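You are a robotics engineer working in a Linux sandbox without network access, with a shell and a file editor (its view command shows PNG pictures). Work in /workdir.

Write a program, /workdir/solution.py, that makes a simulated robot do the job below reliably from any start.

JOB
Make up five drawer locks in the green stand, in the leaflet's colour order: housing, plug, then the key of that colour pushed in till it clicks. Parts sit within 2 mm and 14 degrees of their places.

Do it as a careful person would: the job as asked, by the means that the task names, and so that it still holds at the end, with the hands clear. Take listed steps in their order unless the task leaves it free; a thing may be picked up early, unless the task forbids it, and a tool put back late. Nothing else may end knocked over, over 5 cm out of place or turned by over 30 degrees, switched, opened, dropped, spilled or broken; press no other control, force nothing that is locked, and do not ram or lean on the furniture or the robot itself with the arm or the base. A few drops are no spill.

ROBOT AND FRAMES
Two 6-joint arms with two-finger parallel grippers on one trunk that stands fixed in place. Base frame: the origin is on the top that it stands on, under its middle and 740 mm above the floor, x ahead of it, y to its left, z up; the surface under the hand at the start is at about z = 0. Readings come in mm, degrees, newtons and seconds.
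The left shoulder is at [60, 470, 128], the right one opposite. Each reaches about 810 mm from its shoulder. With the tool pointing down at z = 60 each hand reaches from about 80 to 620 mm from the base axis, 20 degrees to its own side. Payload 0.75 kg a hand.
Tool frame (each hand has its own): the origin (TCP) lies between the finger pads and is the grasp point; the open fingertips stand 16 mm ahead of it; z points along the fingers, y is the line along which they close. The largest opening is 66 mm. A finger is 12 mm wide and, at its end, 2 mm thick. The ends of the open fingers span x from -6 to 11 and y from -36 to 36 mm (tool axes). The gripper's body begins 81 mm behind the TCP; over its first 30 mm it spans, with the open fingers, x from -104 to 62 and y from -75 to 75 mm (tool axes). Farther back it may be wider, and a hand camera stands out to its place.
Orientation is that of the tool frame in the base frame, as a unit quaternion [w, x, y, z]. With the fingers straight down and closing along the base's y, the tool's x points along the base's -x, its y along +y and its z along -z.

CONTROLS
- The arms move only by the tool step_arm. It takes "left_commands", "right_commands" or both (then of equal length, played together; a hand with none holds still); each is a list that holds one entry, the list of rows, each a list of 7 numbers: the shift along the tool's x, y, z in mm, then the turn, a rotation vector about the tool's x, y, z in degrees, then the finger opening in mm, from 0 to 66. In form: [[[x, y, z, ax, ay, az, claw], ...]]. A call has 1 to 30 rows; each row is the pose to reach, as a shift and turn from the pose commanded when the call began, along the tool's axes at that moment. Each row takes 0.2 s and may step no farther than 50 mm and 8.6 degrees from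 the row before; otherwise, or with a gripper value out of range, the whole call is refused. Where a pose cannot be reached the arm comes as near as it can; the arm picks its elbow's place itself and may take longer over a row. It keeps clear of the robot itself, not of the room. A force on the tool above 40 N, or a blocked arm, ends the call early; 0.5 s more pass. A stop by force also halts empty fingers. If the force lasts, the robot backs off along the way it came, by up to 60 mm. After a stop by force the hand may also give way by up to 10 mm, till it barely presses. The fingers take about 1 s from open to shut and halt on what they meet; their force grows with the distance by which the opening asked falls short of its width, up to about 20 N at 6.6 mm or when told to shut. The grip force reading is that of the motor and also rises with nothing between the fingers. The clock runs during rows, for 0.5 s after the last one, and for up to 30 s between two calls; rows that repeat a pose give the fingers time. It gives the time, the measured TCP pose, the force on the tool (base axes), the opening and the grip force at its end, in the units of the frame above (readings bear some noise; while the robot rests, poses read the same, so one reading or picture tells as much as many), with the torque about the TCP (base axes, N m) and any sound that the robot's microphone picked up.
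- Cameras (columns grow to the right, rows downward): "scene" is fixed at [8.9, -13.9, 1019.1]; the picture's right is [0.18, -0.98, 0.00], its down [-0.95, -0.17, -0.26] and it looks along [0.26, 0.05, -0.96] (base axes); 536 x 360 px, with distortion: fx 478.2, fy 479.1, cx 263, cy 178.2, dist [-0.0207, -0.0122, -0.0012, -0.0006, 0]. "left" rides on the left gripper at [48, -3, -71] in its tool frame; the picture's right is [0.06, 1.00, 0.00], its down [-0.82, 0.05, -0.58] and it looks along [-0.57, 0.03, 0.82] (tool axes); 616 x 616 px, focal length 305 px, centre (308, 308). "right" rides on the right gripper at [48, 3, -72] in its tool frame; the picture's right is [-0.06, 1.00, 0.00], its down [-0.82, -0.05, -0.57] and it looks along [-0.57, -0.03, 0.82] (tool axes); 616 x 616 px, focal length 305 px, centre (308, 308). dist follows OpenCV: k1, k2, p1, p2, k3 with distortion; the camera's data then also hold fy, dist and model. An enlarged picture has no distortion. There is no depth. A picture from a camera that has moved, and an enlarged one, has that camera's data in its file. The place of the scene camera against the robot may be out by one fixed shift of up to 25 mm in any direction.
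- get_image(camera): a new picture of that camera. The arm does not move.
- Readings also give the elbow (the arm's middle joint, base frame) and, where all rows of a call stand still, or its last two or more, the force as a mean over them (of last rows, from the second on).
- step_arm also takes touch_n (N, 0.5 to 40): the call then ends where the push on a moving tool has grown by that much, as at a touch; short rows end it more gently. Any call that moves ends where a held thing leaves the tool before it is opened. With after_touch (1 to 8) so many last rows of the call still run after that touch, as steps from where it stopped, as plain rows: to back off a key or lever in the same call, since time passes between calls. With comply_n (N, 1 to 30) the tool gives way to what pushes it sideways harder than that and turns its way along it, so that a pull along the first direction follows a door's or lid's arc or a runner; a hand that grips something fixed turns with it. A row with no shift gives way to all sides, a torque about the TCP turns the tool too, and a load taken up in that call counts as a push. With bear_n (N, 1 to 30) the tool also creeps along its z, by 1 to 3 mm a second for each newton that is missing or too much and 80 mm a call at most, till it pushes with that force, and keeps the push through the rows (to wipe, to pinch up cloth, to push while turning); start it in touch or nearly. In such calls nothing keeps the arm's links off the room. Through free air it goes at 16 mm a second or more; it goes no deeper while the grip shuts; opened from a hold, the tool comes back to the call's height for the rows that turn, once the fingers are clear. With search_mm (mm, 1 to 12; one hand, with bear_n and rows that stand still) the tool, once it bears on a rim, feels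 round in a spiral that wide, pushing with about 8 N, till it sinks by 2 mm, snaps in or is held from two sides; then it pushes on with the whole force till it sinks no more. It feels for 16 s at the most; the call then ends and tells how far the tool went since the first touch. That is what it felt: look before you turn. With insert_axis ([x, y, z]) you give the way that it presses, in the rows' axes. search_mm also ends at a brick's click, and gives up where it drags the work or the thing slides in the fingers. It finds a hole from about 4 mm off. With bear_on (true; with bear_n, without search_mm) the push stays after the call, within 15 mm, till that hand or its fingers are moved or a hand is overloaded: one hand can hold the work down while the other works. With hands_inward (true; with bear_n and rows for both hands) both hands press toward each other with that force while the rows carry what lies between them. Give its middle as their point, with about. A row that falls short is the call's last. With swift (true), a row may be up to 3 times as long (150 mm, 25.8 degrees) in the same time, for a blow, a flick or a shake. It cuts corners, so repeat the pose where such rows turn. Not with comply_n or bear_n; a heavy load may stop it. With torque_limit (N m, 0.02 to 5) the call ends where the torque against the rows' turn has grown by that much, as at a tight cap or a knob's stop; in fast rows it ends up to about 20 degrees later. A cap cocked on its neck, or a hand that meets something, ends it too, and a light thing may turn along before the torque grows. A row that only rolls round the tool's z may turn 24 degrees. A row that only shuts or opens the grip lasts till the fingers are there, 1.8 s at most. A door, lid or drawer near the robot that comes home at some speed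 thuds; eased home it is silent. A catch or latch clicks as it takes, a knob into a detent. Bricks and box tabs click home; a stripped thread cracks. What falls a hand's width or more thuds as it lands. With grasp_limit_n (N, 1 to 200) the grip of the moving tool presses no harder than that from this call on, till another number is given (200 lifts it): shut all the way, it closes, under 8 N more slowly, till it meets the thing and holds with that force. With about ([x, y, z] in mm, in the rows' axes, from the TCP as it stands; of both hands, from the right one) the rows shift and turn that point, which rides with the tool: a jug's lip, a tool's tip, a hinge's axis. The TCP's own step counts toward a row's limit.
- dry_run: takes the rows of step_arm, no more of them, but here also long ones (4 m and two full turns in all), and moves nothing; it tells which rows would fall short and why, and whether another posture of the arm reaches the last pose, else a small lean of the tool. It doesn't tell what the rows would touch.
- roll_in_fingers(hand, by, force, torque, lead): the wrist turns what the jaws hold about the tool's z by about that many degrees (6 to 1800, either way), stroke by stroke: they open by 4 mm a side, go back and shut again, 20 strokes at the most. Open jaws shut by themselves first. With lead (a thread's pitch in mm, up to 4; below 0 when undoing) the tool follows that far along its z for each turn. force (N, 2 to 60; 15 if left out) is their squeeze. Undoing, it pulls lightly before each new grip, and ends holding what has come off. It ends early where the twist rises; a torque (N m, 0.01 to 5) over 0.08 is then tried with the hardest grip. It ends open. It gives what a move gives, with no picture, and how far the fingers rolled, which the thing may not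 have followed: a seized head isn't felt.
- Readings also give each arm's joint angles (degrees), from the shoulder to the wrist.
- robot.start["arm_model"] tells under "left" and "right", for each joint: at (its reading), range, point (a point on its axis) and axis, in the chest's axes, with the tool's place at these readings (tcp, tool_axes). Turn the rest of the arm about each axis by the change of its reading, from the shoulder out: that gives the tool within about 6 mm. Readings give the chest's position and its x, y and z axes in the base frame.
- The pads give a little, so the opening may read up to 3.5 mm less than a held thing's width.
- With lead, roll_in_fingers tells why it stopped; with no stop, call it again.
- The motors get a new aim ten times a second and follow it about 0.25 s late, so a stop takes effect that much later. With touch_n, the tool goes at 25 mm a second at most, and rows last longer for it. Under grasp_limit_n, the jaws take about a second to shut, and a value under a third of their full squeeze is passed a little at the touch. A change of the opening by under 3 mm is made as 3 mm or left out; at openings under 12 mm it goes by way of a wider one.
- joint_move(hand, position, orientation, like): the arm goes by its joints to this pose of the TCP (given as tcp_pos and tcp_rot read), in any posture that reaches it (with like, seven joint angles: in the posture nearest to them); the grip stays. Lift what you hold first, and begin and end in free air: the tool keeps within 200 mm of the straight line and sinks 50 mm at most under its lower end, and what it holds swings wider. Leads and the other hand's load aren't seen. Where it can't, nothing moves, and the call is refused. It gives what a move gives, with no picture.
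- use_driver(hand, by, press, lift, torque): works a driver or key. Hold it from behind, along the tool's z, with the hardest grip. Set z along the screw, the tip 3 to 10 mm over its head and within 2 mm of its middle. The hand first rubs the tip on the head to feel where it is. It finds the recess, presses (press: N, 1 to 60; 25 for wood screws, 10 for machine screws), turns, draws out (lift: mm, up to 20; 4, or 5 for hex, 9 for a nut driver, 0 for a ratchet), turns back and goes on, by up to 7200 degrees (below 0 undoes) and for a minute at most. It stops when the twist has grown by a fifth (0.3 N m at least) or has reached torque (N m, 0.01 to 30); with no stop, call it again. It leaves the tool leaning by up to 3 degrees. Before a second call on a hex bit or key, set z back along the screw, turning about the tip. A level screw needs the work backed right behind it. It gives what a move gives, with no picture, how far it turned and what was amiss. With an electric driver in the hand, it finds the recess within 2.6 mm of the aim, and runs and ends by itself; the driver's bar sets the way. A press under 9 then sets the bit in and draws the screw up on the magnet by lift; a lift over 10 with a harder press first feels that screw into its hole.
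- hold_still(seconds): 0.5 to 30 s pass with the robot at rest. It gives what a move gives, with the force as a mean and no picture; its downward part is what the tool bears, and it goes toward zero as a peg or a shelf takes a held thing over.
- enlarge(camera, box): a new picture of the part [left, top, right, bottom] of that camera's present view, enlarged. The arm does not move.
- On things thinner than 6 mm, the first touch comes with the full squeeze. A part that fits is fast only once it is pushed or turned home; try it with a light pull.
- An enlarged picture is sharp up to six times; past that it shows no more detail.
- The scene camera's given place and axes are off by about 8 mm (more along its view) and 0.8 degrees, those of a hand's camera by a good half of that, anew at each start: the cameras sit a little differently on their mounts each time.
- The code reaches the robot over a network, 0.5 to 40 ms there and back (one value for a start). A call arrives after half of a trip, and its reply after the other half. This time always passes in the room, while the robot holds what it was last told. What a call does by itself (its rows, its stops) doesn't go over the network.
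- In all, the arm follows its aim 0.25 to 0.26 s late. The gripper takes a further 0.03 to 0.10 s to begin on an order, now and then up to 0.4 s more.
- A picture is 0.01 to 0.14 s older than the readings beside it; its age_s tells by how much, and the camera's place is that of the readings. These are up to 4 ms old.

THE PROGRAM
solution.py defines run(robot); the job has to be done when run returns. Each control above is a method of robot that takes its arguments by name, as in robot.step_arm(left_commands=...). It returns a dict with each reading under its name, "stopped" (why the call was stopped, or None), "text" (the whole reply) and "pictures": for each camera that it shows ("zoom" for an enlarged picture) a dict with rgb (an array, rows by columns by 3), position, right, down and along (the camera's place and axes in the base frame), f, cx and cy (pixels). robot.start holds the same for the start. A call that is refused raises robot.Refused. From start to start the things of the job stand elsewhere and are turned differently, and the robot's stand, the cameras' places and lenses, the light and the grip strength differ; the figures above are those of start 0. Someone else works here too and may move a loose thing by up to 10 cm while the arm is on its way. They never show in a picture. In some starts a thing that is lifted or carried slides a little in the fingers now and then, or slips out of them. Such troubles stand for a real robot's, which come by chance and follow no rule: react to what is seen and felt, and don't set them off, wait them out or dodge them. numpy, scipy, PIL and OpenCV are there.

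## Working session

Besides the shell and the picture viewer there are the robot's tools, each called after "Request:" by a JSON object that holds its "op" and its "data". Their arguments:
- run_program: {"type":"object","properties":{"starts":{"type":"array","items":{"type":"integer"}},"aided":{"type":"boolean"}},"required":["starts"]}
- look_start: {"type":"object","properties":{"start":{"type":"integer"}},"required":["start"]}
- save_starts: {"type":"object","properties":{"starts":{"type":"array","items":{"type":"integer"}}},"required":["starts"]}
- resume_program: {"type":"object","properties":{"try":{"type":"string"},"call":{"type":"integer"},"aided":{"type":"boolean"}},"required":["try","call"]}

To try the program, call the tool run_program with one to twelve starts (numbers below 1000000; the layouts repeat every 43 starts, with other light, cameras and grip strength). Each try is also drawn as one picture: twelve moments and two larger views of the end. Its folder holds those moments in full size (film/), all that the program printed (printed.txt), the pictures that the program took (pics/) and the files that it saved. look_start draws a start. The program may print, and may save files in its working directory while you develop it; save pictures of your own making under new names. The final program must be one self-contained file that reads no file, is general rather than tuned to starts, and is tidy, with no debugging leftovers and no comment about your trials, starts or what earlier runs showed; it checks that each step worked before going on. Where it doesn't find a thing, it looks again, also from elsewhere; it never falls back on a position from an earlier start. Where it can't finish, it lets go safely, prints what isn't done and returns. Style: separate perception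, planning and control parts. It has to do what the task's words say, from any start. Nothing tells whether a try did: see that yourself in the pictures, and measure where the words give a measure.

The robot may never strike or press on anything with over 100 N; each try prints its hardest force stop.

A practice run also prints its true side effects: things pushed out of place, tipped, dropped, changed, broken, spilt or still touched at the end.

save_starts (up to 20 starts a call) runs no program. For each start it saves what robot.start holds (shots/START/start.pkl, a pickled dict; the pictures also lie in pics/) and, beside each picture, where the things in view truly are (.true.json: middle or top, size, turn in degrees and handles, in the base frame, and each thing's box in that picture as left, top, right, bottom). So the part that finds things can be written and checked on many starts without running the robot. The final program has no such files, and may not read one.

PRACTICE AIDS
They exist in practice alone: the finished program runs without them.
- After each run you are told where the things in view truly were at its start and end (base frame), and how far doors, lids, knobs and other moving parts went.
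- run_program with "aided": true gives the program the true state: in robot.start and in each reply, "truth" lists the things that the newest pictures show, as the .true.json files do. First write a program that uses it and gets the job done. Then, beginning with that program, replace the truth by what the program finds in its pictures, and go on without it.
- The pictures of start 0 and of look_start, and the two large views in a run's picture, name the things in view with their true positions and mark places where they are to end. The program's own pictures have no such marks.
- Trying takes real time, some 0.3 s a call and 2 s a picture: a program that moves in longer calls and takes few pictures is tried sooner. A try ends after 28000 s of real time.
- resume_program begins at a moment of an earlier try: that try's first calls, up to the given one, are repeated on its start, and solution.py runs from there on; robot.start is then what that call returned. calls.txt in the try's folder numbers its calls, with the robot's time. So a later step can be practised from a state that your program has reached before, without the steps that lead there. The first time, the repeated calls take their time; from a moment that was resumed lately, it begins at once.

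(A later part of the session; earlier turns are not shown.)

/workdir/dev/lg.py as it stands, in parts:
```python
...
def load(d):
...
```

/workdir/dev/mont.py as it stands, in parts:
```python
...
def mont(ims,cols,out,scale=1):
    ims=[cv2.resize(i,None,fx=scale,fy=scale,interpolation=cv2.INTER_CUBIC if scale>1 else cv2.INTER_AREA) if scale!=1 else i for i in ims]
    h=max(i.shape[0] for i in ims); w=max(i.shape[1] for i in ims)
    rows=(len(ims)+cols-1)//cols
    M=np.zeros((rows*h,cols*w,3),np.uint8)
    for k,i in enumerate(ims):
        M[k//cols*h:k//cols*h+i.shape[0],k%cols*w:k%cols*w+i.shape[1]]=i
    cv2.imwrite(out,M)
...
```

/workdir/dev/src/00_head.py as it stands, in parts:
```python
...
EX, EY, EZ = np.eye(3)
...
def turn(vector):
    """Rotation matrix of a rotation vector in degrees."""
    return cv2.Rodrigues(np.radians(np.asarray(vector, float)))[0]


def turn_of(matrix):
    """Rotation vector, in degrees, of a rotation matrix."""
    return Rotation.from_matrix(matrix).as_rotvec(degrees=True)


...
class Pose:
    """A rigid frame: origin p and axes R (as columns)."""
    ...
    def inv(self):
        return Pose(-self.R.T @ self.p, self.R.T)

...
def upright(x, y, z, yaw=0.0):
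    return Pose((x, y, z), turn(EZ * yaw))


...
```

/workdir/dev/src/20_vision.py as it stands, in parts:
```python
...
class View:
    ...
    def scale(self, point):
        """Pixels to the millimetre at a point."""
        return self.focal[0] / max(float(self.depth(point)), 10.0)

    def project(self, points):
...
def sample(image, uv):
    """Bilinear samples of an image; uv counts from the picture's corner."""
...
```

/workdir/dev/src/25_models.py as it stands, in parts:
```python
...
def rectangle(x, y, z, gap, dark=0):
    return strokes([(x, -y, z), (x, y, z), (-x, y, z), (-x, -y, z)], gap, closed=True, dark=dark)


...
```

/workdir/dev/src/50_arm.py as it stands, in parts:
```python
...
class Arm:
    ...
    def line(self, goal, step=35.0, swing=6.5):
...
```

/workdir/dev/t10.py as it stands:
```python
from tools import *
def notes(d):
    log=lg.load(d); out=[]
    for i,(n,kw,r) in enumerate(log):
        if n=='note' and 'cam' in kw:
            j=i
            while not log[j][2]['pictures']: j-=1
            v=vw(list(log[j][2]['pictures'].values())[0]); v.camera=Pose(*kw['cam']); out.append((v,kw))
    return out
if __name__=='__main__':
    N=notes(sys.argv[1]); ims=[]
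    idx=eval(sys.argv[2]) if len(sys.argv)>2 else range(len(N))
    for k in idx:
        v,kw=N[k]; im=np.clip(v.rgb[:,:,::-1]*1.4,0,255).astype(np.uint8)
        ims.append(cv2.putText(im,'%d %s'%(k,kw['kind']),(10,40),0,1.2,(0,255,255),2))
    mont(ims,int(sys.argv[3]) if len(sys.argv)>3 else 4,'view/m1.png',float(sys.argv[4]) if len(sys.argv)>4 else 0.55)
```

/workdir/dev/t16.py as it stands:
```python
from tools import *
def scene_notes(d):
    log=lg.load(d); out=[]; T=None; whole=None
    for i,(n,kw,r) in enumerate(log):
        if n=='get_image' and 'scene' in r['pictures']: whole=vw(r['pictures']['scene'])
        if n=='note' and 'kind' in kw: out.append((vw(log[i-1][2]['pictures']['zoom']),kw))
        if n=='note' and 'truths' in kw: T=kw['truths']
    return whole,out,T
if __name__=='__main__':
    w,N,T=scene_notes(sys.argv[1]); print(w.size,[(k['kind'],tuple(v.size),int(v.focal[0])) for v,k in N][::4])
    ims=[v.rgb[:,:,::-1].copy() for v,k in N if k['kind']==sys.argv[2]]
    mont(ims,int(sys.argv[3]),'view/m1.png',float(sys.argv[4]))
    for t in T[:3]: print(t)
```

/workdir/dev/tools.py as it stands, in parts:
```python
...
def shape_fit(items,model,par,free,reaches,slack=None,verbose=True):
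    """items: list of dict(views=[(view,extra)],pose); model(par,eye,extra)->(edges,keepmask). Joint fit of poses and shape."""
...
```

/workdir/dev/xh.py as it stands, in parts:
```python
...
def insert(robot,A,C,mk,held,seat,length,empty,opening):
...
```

View /workdir/runs/016_start17/pics/004_scene.png

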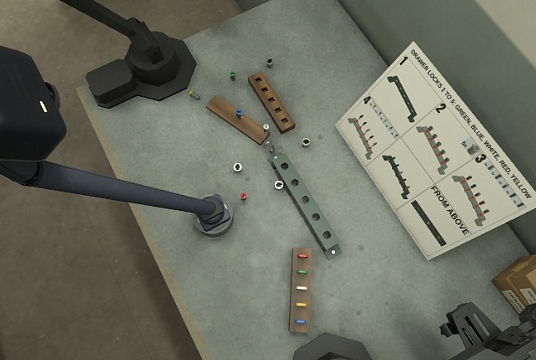

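View /workdir/view/m1.png

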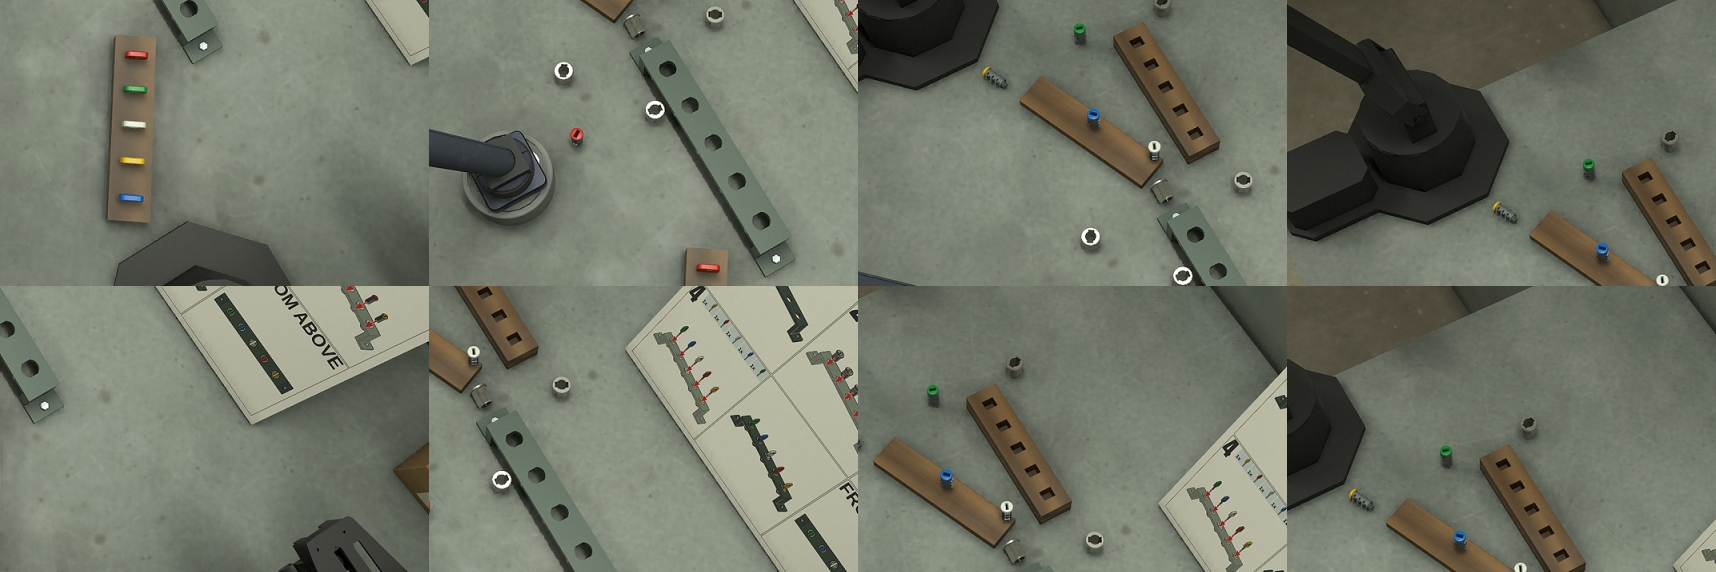

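```bash
cd /workdir; cat > dev/t17.py <<'E'
from t16 import *
ims=[];lf=[]
for s in (4,6,13,17,25):
    w,N,T=scene_notes('runs/016_start%d'%s); print(s,w.camera.p,w.focal,w.size,w.camera.R[:,2])
    row=[]
    for v,k in N:
        if k['kind']=='part':
            u=v.project(k['at']).astype(int); h=int(34*v.scale(k['at'])); c=np.clip(u,h,v.size-h)
            row.append(cv2.resize(v.rgb[c[1]-h:c[1]+h,c[0]-h:c[0]+h,::-1],(150,150),interpolation=cv2.INTER_CUBIC))
        if k['kind']=='leaflet': lf.append(v.rgb[:,:,::-1].copy())
    ims+=(row+[row[0]*0]*11)[:11]
mont(ims,11,'view/m1.png',1); mont(lf,3,'view/m2.png',1)
E
python3 dev/t17.py
```

```text
4 [-236.7 -499.7  679.2] [478.2 479.1] [536 360] [ 0.45  0.59 -0.67]
6 [-333.8  -28.1 1322. ] [478.2 479.1] [536 360] [ 0.39  0.06 -0.92]
13 [  -2.3   52.6 1056.4] [446.1 447.1] [536 360] [ 0.2  -0.01 -0.98]
17 [   4.4 -256.2  978.2] [395.6 396.4] [536 360] [ 0.15  0.27 -0.95]
25 [ -92.7  -69.3 1378.6] [478.2 479.1] [536 360] [ 0.31  0.08 -0.95]
```

View /workdir/view/m1.png

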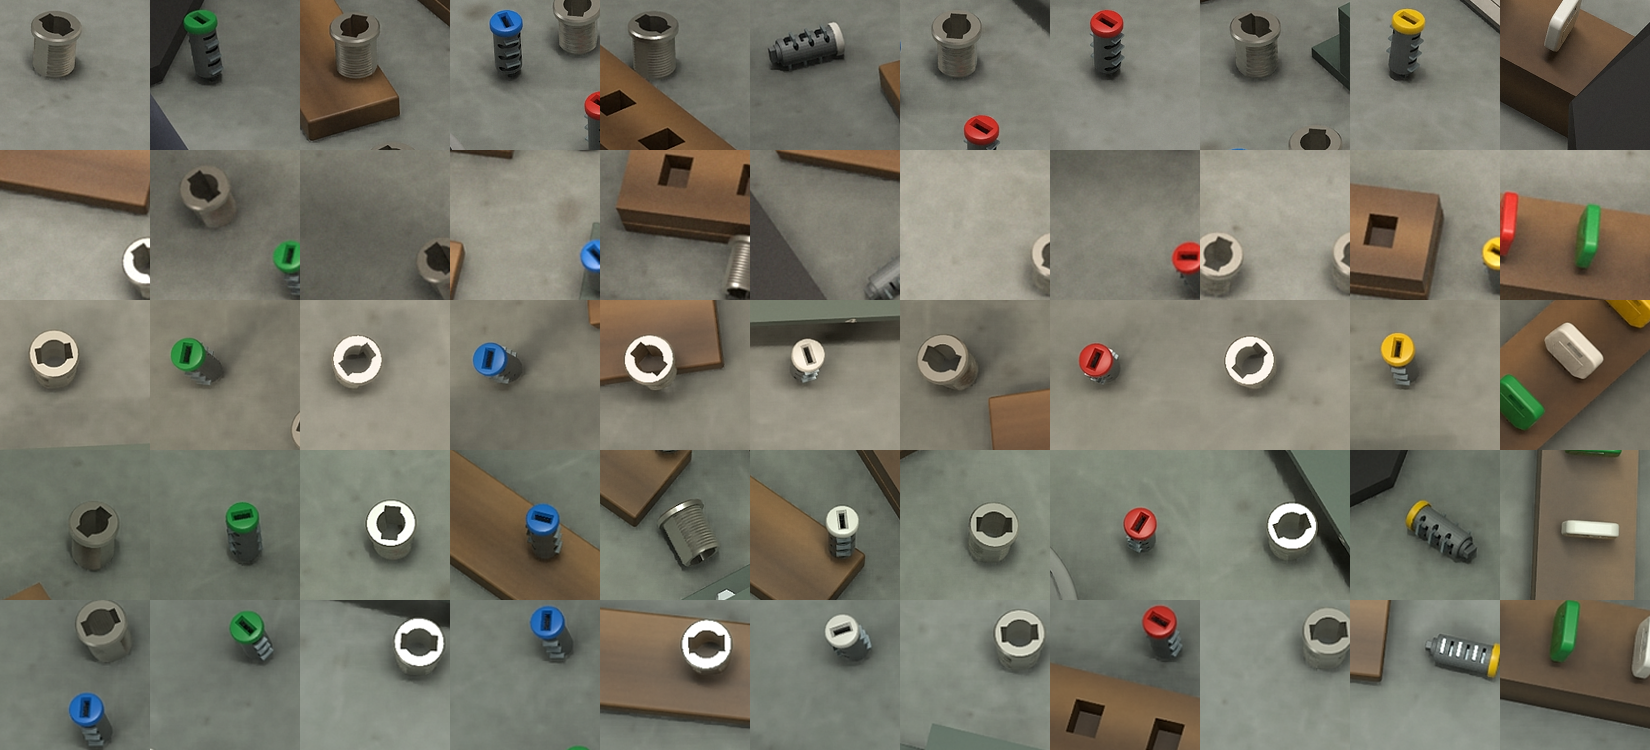

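View /workdir/view/m2.png

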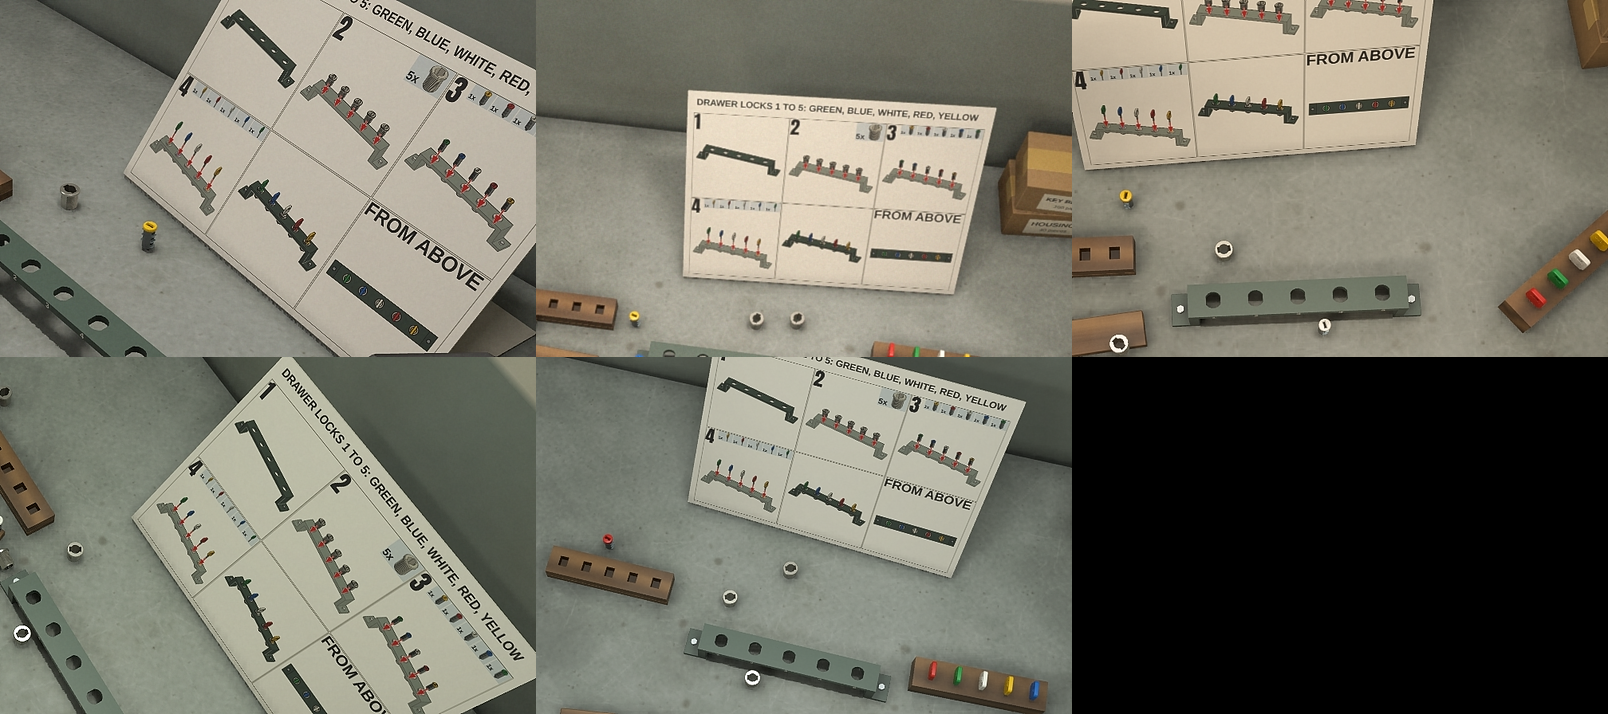

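```bash
cd /workdir; cat dev/x3.py; cat dev/t8.py | head -30; python3 - <<'E'
import sys; sys.path.insert(0,'dev')
from t10 import *
N=notes('runs/011_start17')
print([(k,kw.get('kind'),int(v.focal[0]),v.camera.p.round().tolist()) for k,(v,kw) in enumerate(N)][:16])
E
```

```text
def run(robot):
    L,R,C=calibrate(robot)
    print(C.state)
    def rec(A,v,**k): robot.note(cam=(v.camera.p,v.camera.R),tool=(A.pose.p,A.pose.R),width=A.width,side=A.side,stand=(C.stand.p,C.stand.R),**k)
    truth={}
    def seen(r):
        for t in r.get('truth',[]): truth[t['name'],tuple(t['centre'])]=t
    # survey
    for A,pts in ((R,[(130,-90),(230,-330),(330,-330),(400,-300),(330,-90),(230,-90)]),(L,[(130,130),(230,130),(330,130),(410,130),(410,380),(330,380),(230,380),(170,310)])):
        for x,y in pts:
            A.swing(tp(x,y,170,0,0,-8)); rec(A,A.look(),kind='survey'); seen(robot.log[-2][2])
        if A is R:
            A.swing(tp(260,-120,230,0,0,-50)); rec(A,A.look(),kind='leaflet');seen(robot.log[-2][2])
        park(A)
    for t in truth.values():
        if 'plug' in t['name'] and 'holder' not in t['name'] or 'housing' in t['name']:
            c=np.array(t['centre']); 
            if c[1]<-20: continue
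            for dist,up,yaw,ty in ((135,12,0,0),(150,-10,40,0)):
                g=viewpoint(L,c,dist,tp(0,0,0,yaw,-10 if c[1]<100 else 0,ty).R,up)
                if g.p[2]<75: g.p[2]=75
                q=L.chain.reach(g)
                if q is None or g.p[0]>400: continue
                L.follow(L.arc(q)); rec(L,L.look(c,55),kind='part',truth=t)

    park(L)
    robot.note(truths=list(truth.values()))
from tools import *
def parts(d):
    log=lg.load(d); out=[]
    for i,(n,kw,r) in enumerate(log):
        if n=='note' and kw.get('kind')=='part':
            v=vw(log[i-1][2]['pictures']['zoom']); v.camera=Pose(*kw['cam']); out.append((v,kw))
    return out
if __name__=='__main__':
    P=parts('runs/011_start17')+parts('runs/011_start6')
    for k,(v,kw) in enumerate(P): print(k,kw['truth']['name'],kw['truth']['centre'],kw['truth'].get('yaw'),round(v.scale(np.array(kw['truth']['centre'])),1))
    print(P[0][1]['truth'])
    H=[cv2.putText(v.rgb[:,:,::-1].copy(),str(k),(10,50),0,1.5,(0,255,255),2) for k,(v,kw) in enumerate(P) if 'housing' in kw['truth']['name']]
    G=[cv2.putText(v.rgb[:,:,::-1].copy(),str(k),(10,50),0,1.5,(0,255,255),2) for k,(v,kw) in enumerate(P) if 'housing' not in kw['truth']['name']]
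    mont(H,6,'view/m1.png',0.42); mont(G,6,'view/m2.png',0.42)
[(0, 'survey', 305, [78.0, -82.0, 221.0]), (1, 'survey', 305, [175.0, -321.0, 229.0]), (2, 'survey', 305, [278.0, -322.0, 225.0]), (3, 'survey', 305, [346.0, -291.0, 228.0]), (4, 'survey', 305, [276.0, -80.0, 229.0]), (5, 'survey', 305, [180.0, -83.0, 227.0]), (6, 'leaflet', 305, [180.0, -110.0, 238.0]), (7, 'survey', 305, [75.0, 128.0, 226.0]), (8, 'survey', 305, [175.0, 132.0, 235.0]), (9, 'survey', 305, [273.0, 129.0, 234.0]), (10, 'survey', 305, [354.0, 130.0, 232.0]), (11, 'survey', 305, [352.0, 382.0, 235.0]), (12, 'survey', 305, [273.0, 379.0, 234.0]), (13, 'survey', 305, [173.0, 380.0, 232.0]), (14, 'survey', 305, [115.0, 308.0, 233.0]), (15, 'part', 1567, [290.0, 315.0, 146.0])]
```

```bash
cd /workdir; python3 dev/t10.py runs/011_start17 "[0,1,4,6,7,8,10,12]" 4 0.7
```

```text
(no output)
```

View /workdir/view/m1.png

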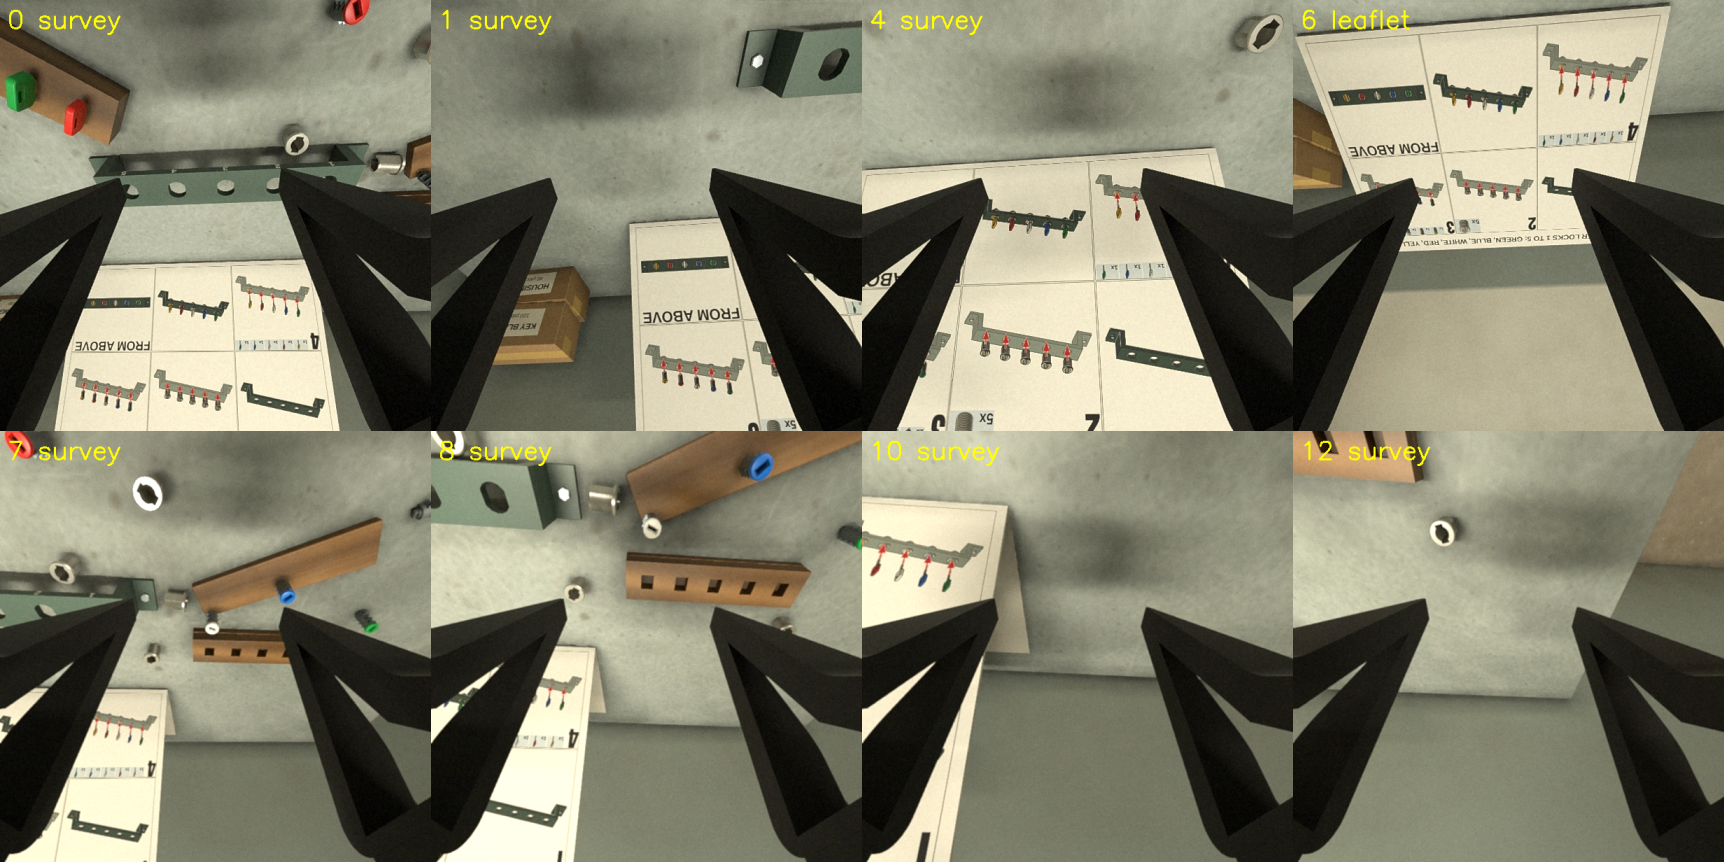

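```bash
cd /workdir
cat > dev/t18.py <<'E'
from t10 import *
ims=[]
for s in (17,6):
    d='runs/011_start%d'%s; N=notes(d); T=[kw['truths'] for n,kw,r in lg.load(d) if n=='note' and 'truths' in kw][0]
    t=[t for t in T if t['name']=='leaflet'][0]; print(t)
    base=upright(*t['centre'][:2],0,t['yaw'])
    for lean in (27,):
        face=base*Pose((0,-96.5,0),turn(EX*(90-lean)))
        a,b=np.meshgrid(np.arange(-230,230,.6),np.arange(320,-20,-.6))
        P=face(np.c_[a.ravel(),b.ravel(),0*a.ravel()])
        for k in (6,4):
            v=N[k][0]; im=sample(v.rgb,v.project(P)).reshape(*a.shape,3)[:,:,::-1].copy()
            for x in range(-200,201,50): cv2.line(im,(int((x+230)/.6),0),(int((x+230)/.6),12),(0,0,255),1)
            for y in range(0,301,50): cv2.line(im,(0,int((320-y)/.6)),(12,int((320-y)/.6)),(0,0,255),1)
            ims.append(im)
mont(ims,2,'view/m1.png',1)
E
python3 dev/t18.py; python3 - <<'E'
import cv2,numpy as np
print([tuple(np.median(cv2.imread(f'/workdir/shots/{s}/pics/000_left.png')[:200].reshape(-1,3),0).astype(int).tolist()) for s in range(0,46,2)])
E
```

```text
{'name': 'leaflet', 'centre': [501.0, -142.0, 133.0], 'size': [420.0, 193.0, 265.0], 'yaw': -90.0, 'tilt': 0, 'foot_top_z': [0.0, 265.0]}
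{'name': 'leaflet', 'centre': [477.0, -81.0, 133.0], 'size': [420.0, 193.0, 265.0], 'yaw': -86.0, 'tilt': 0, 'foot_top_z': [0.0, 265.0]}
[(101, 106, 102), (89, 94, 92), (102, 113, 116), (106, 118, 120), (83, 89, 88), (82, 99, 103), (87, 103, 110), (96, 109, 116), (102, 110, 105), (104, 119, 124), (107, 109, 105), (113, 121, 113), (100, 118, 117), (107, 120, 121), (106, 115, 118), (95, 110, 113), (80, 86, 86), (79, 85, 83), (97, 106, 102), (112, 119, 116), (110, 116, 119), (91, 99, 101), (120, 130, 129)]
```

View /workdir/view/m1.png

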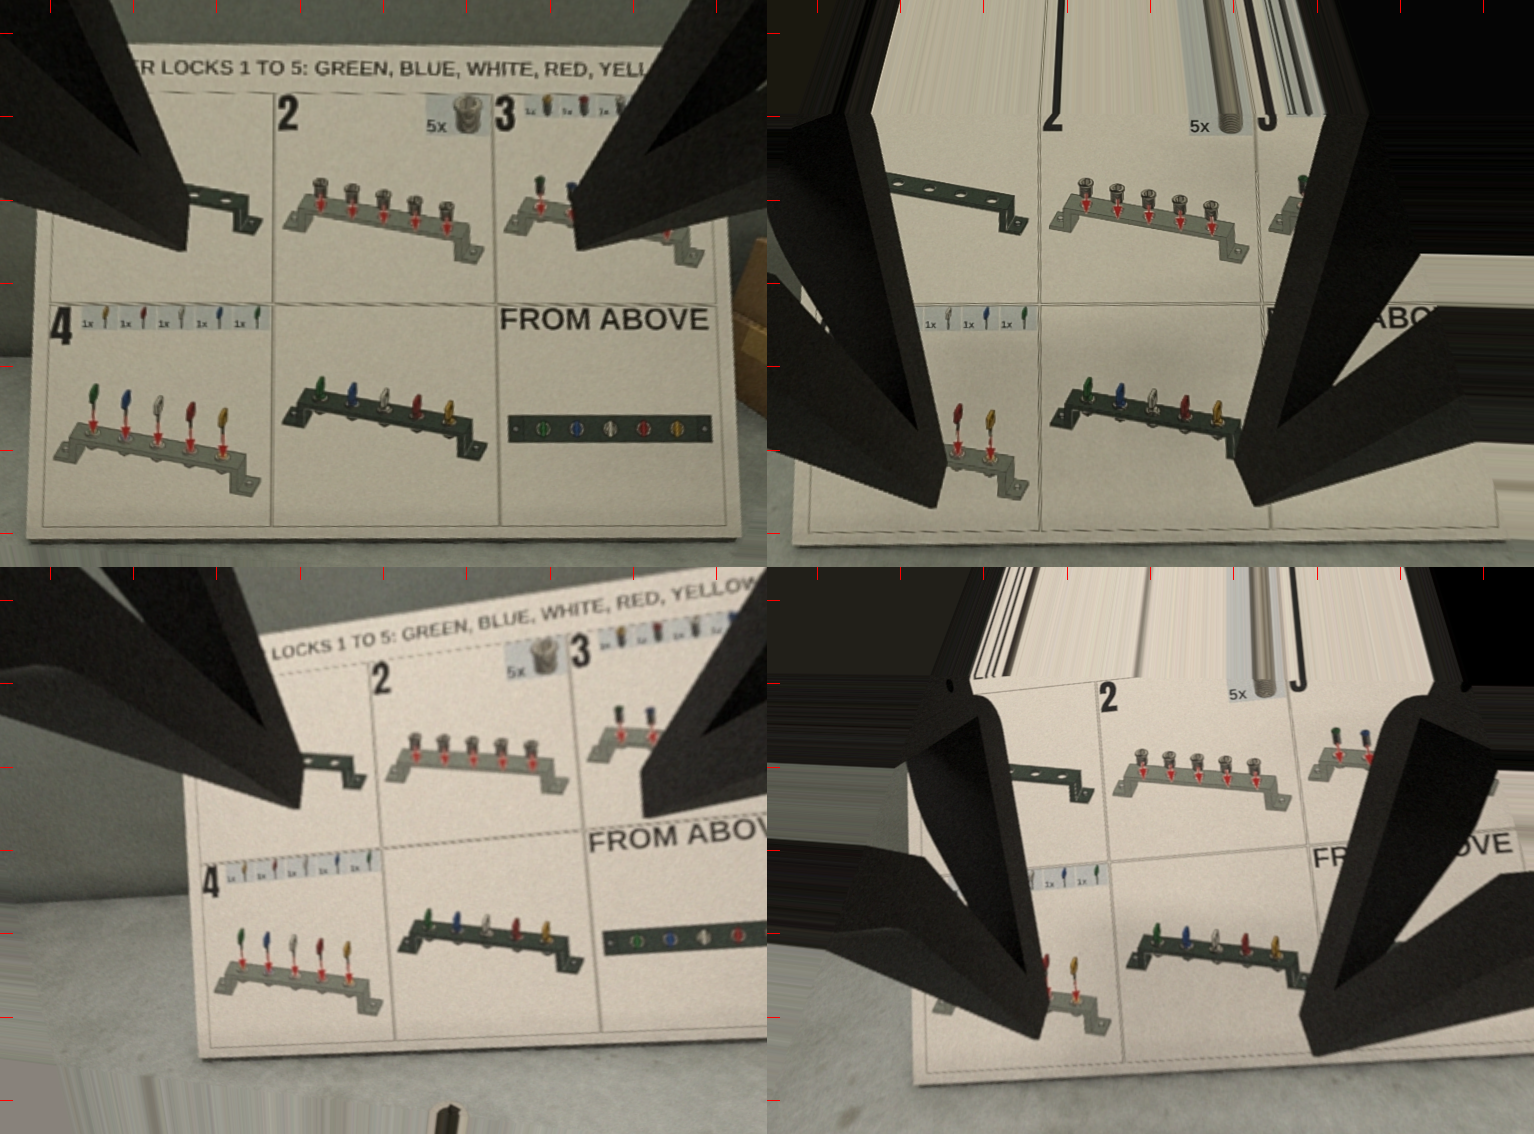

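```bash
cd /workdir; cat > dev/c_leaf.py <<'E'
from t10 import *
d='runs/011_start17'; N=notes(d)
base=upright(501,-142,0,-90)
def model(p,eye,ex):
    W=210;L=lambda a,b,n,dk=0: line((*a,0),(*b,0),n,dk)
    e=[L((-W,0),(W,0),60,-1),L((W,0),(W,p['H']),40,-1),L((W,p['H']),(-W,p['H']),60,-1),L((-W,p['H']),(-W,0),40,-1)]
    x,y,a,b=p['bx'],p['by'],p['ba'],p['bb']
    e+=[L((x-a,y-b),(x+a,y-b),30,1),L((x+a,y-b),(x+a,y+b),8,1),L((x+a,y+b),(x-a,y+b),30,1),L((x-a,y+b),(x-a,y-b),8,1)]
    e=np.vstack(e); return e,np.ones(len(e),bool)
it=dict(views=[(N[k][0],None) for k in (0,1,4,5,6,7,8,10)],pose=base*Pose((0,-96.5,2),turn(EX*61)))
par=dict(H=297,bx=135,by=65,ba=60,bb=8)
par=shape_fit([it],model,par,list(par),[10,8,6,5,4,3,2,2,1.5,1.5],[10,10,10,3,3,3])
P=base.inv()*it['pose']; print(P.p,turn_of(P.R))
a,b=np.meshgrid(np.arange(60,210,.15),np.arange(90,40,-.15)); ims=[]
for k in (6,1):
    v=N[k][0]; im=sample(v.rgb,v.project(it['pose'](np.c_[a.ravel(),b.ravel(),0*a.ravel()]))).reshape(*a.shape,3)[:,:,::-1].copy()
    for j in range(-2,3): cv2.circle(im,(int((par['bx']+j*par['ba']*50/152-60)/.15),int((90-par['by'])/.15)),36,(0,255,255),1)
    ims.append(im)
# boards
v=N[8][0]; T=[kw['truths'] for n,kw,r in lg.load(d) if n=='note' and 'truths' in kw][0]
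t=[t for t in T if t['name']=='plug holder'][0]; print(t); B=upright(*t['centre'][:2],24,t['yaw'])
a,b=np.meshgrid(np.arange(-100,100,.2),np.arange(33,-33,-.2))
im=sample(v.rgb,v.project(B(np.c_[a.ravel(),b.ravel(),0*a.ravel()]))).reshape(*a.shape,3)[:,:,::-1].copy()
for j in range(-2,3): cv2.rectangle(im,(int((100+36*j-6.5)/.2),int((33-6.5)/.2)),(int((100+36*j+6.5)/.2),int((33+6.5)/.2)),(0,255,255),1)
mont(ims+[im],1,'view/m1.png',0.8)
E
python3 dev/c_leaf.py; python3 - <<'E'
import pickle,numpy as np
s=pickle.load(open('/workdir/shots/0/start.pkl','rb'))
np.set_printoptions(suppress=True,precision=3,linewidth=150)
m=s['arm_model']['left']
for k in m: print(k,np.array(m[k]).tolist())
E
```

```text
score 0.58 H=300.04(0.30) bx=135.20(0.20) by=63.85(0.12) ba=60.75(0.18) bb=7.93(0.07)
[   0.2 -102.9    3.1] [59.7   0.05  0.21]
{'name': 'plug holder', 'centre': [285.0, 210.0, 12.0], 'size': [190.0, 44.0, 24.0], 'yaw': -90.0, 'tilt': 0, 'foot_top_z': [0.0, 24.0]}
at [51.64, 14.53, 0.0, 71.25, 0.13, 95.18, 51.28]
range [[-175.0, 175.0], [-104.0, 70.0], [0.0, 0.0], [2.0, 178.0], [-175.0, 175.0], [-105.0, 126.0], [-175.0, 175.0]]
point [[60.0, 470.0, -48.0], [60.0, 470.0, 0.0], [60.0, 470.0, 0.0], [142.5, 365.8, 275.5], [266.3, 209.4, 290.2], [328.2, 131.2, 297.6], [326.9, 132.4, 192.9]]
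axis [[0.0, 0.0, -1.0], [0.7841, 0.6206, 0.0], [0.0, 0.0, 0.0], [0.7841, 0.6206, 0.0], [-0.619, 0.782, -0.0736], [0.7842, 0.6205, -0.0023], [0.0122, -0.0117, 0.9999]]
slides [False, False, False, False, False, False, False]
tcp [325.8, 133.5, 97.9]
tool_axes [[-0.9999, 0.0056, 0.0115], [0.0058, 0.9999, 0.0116], [-0.0114, 0.0117, -0.9999]]
```

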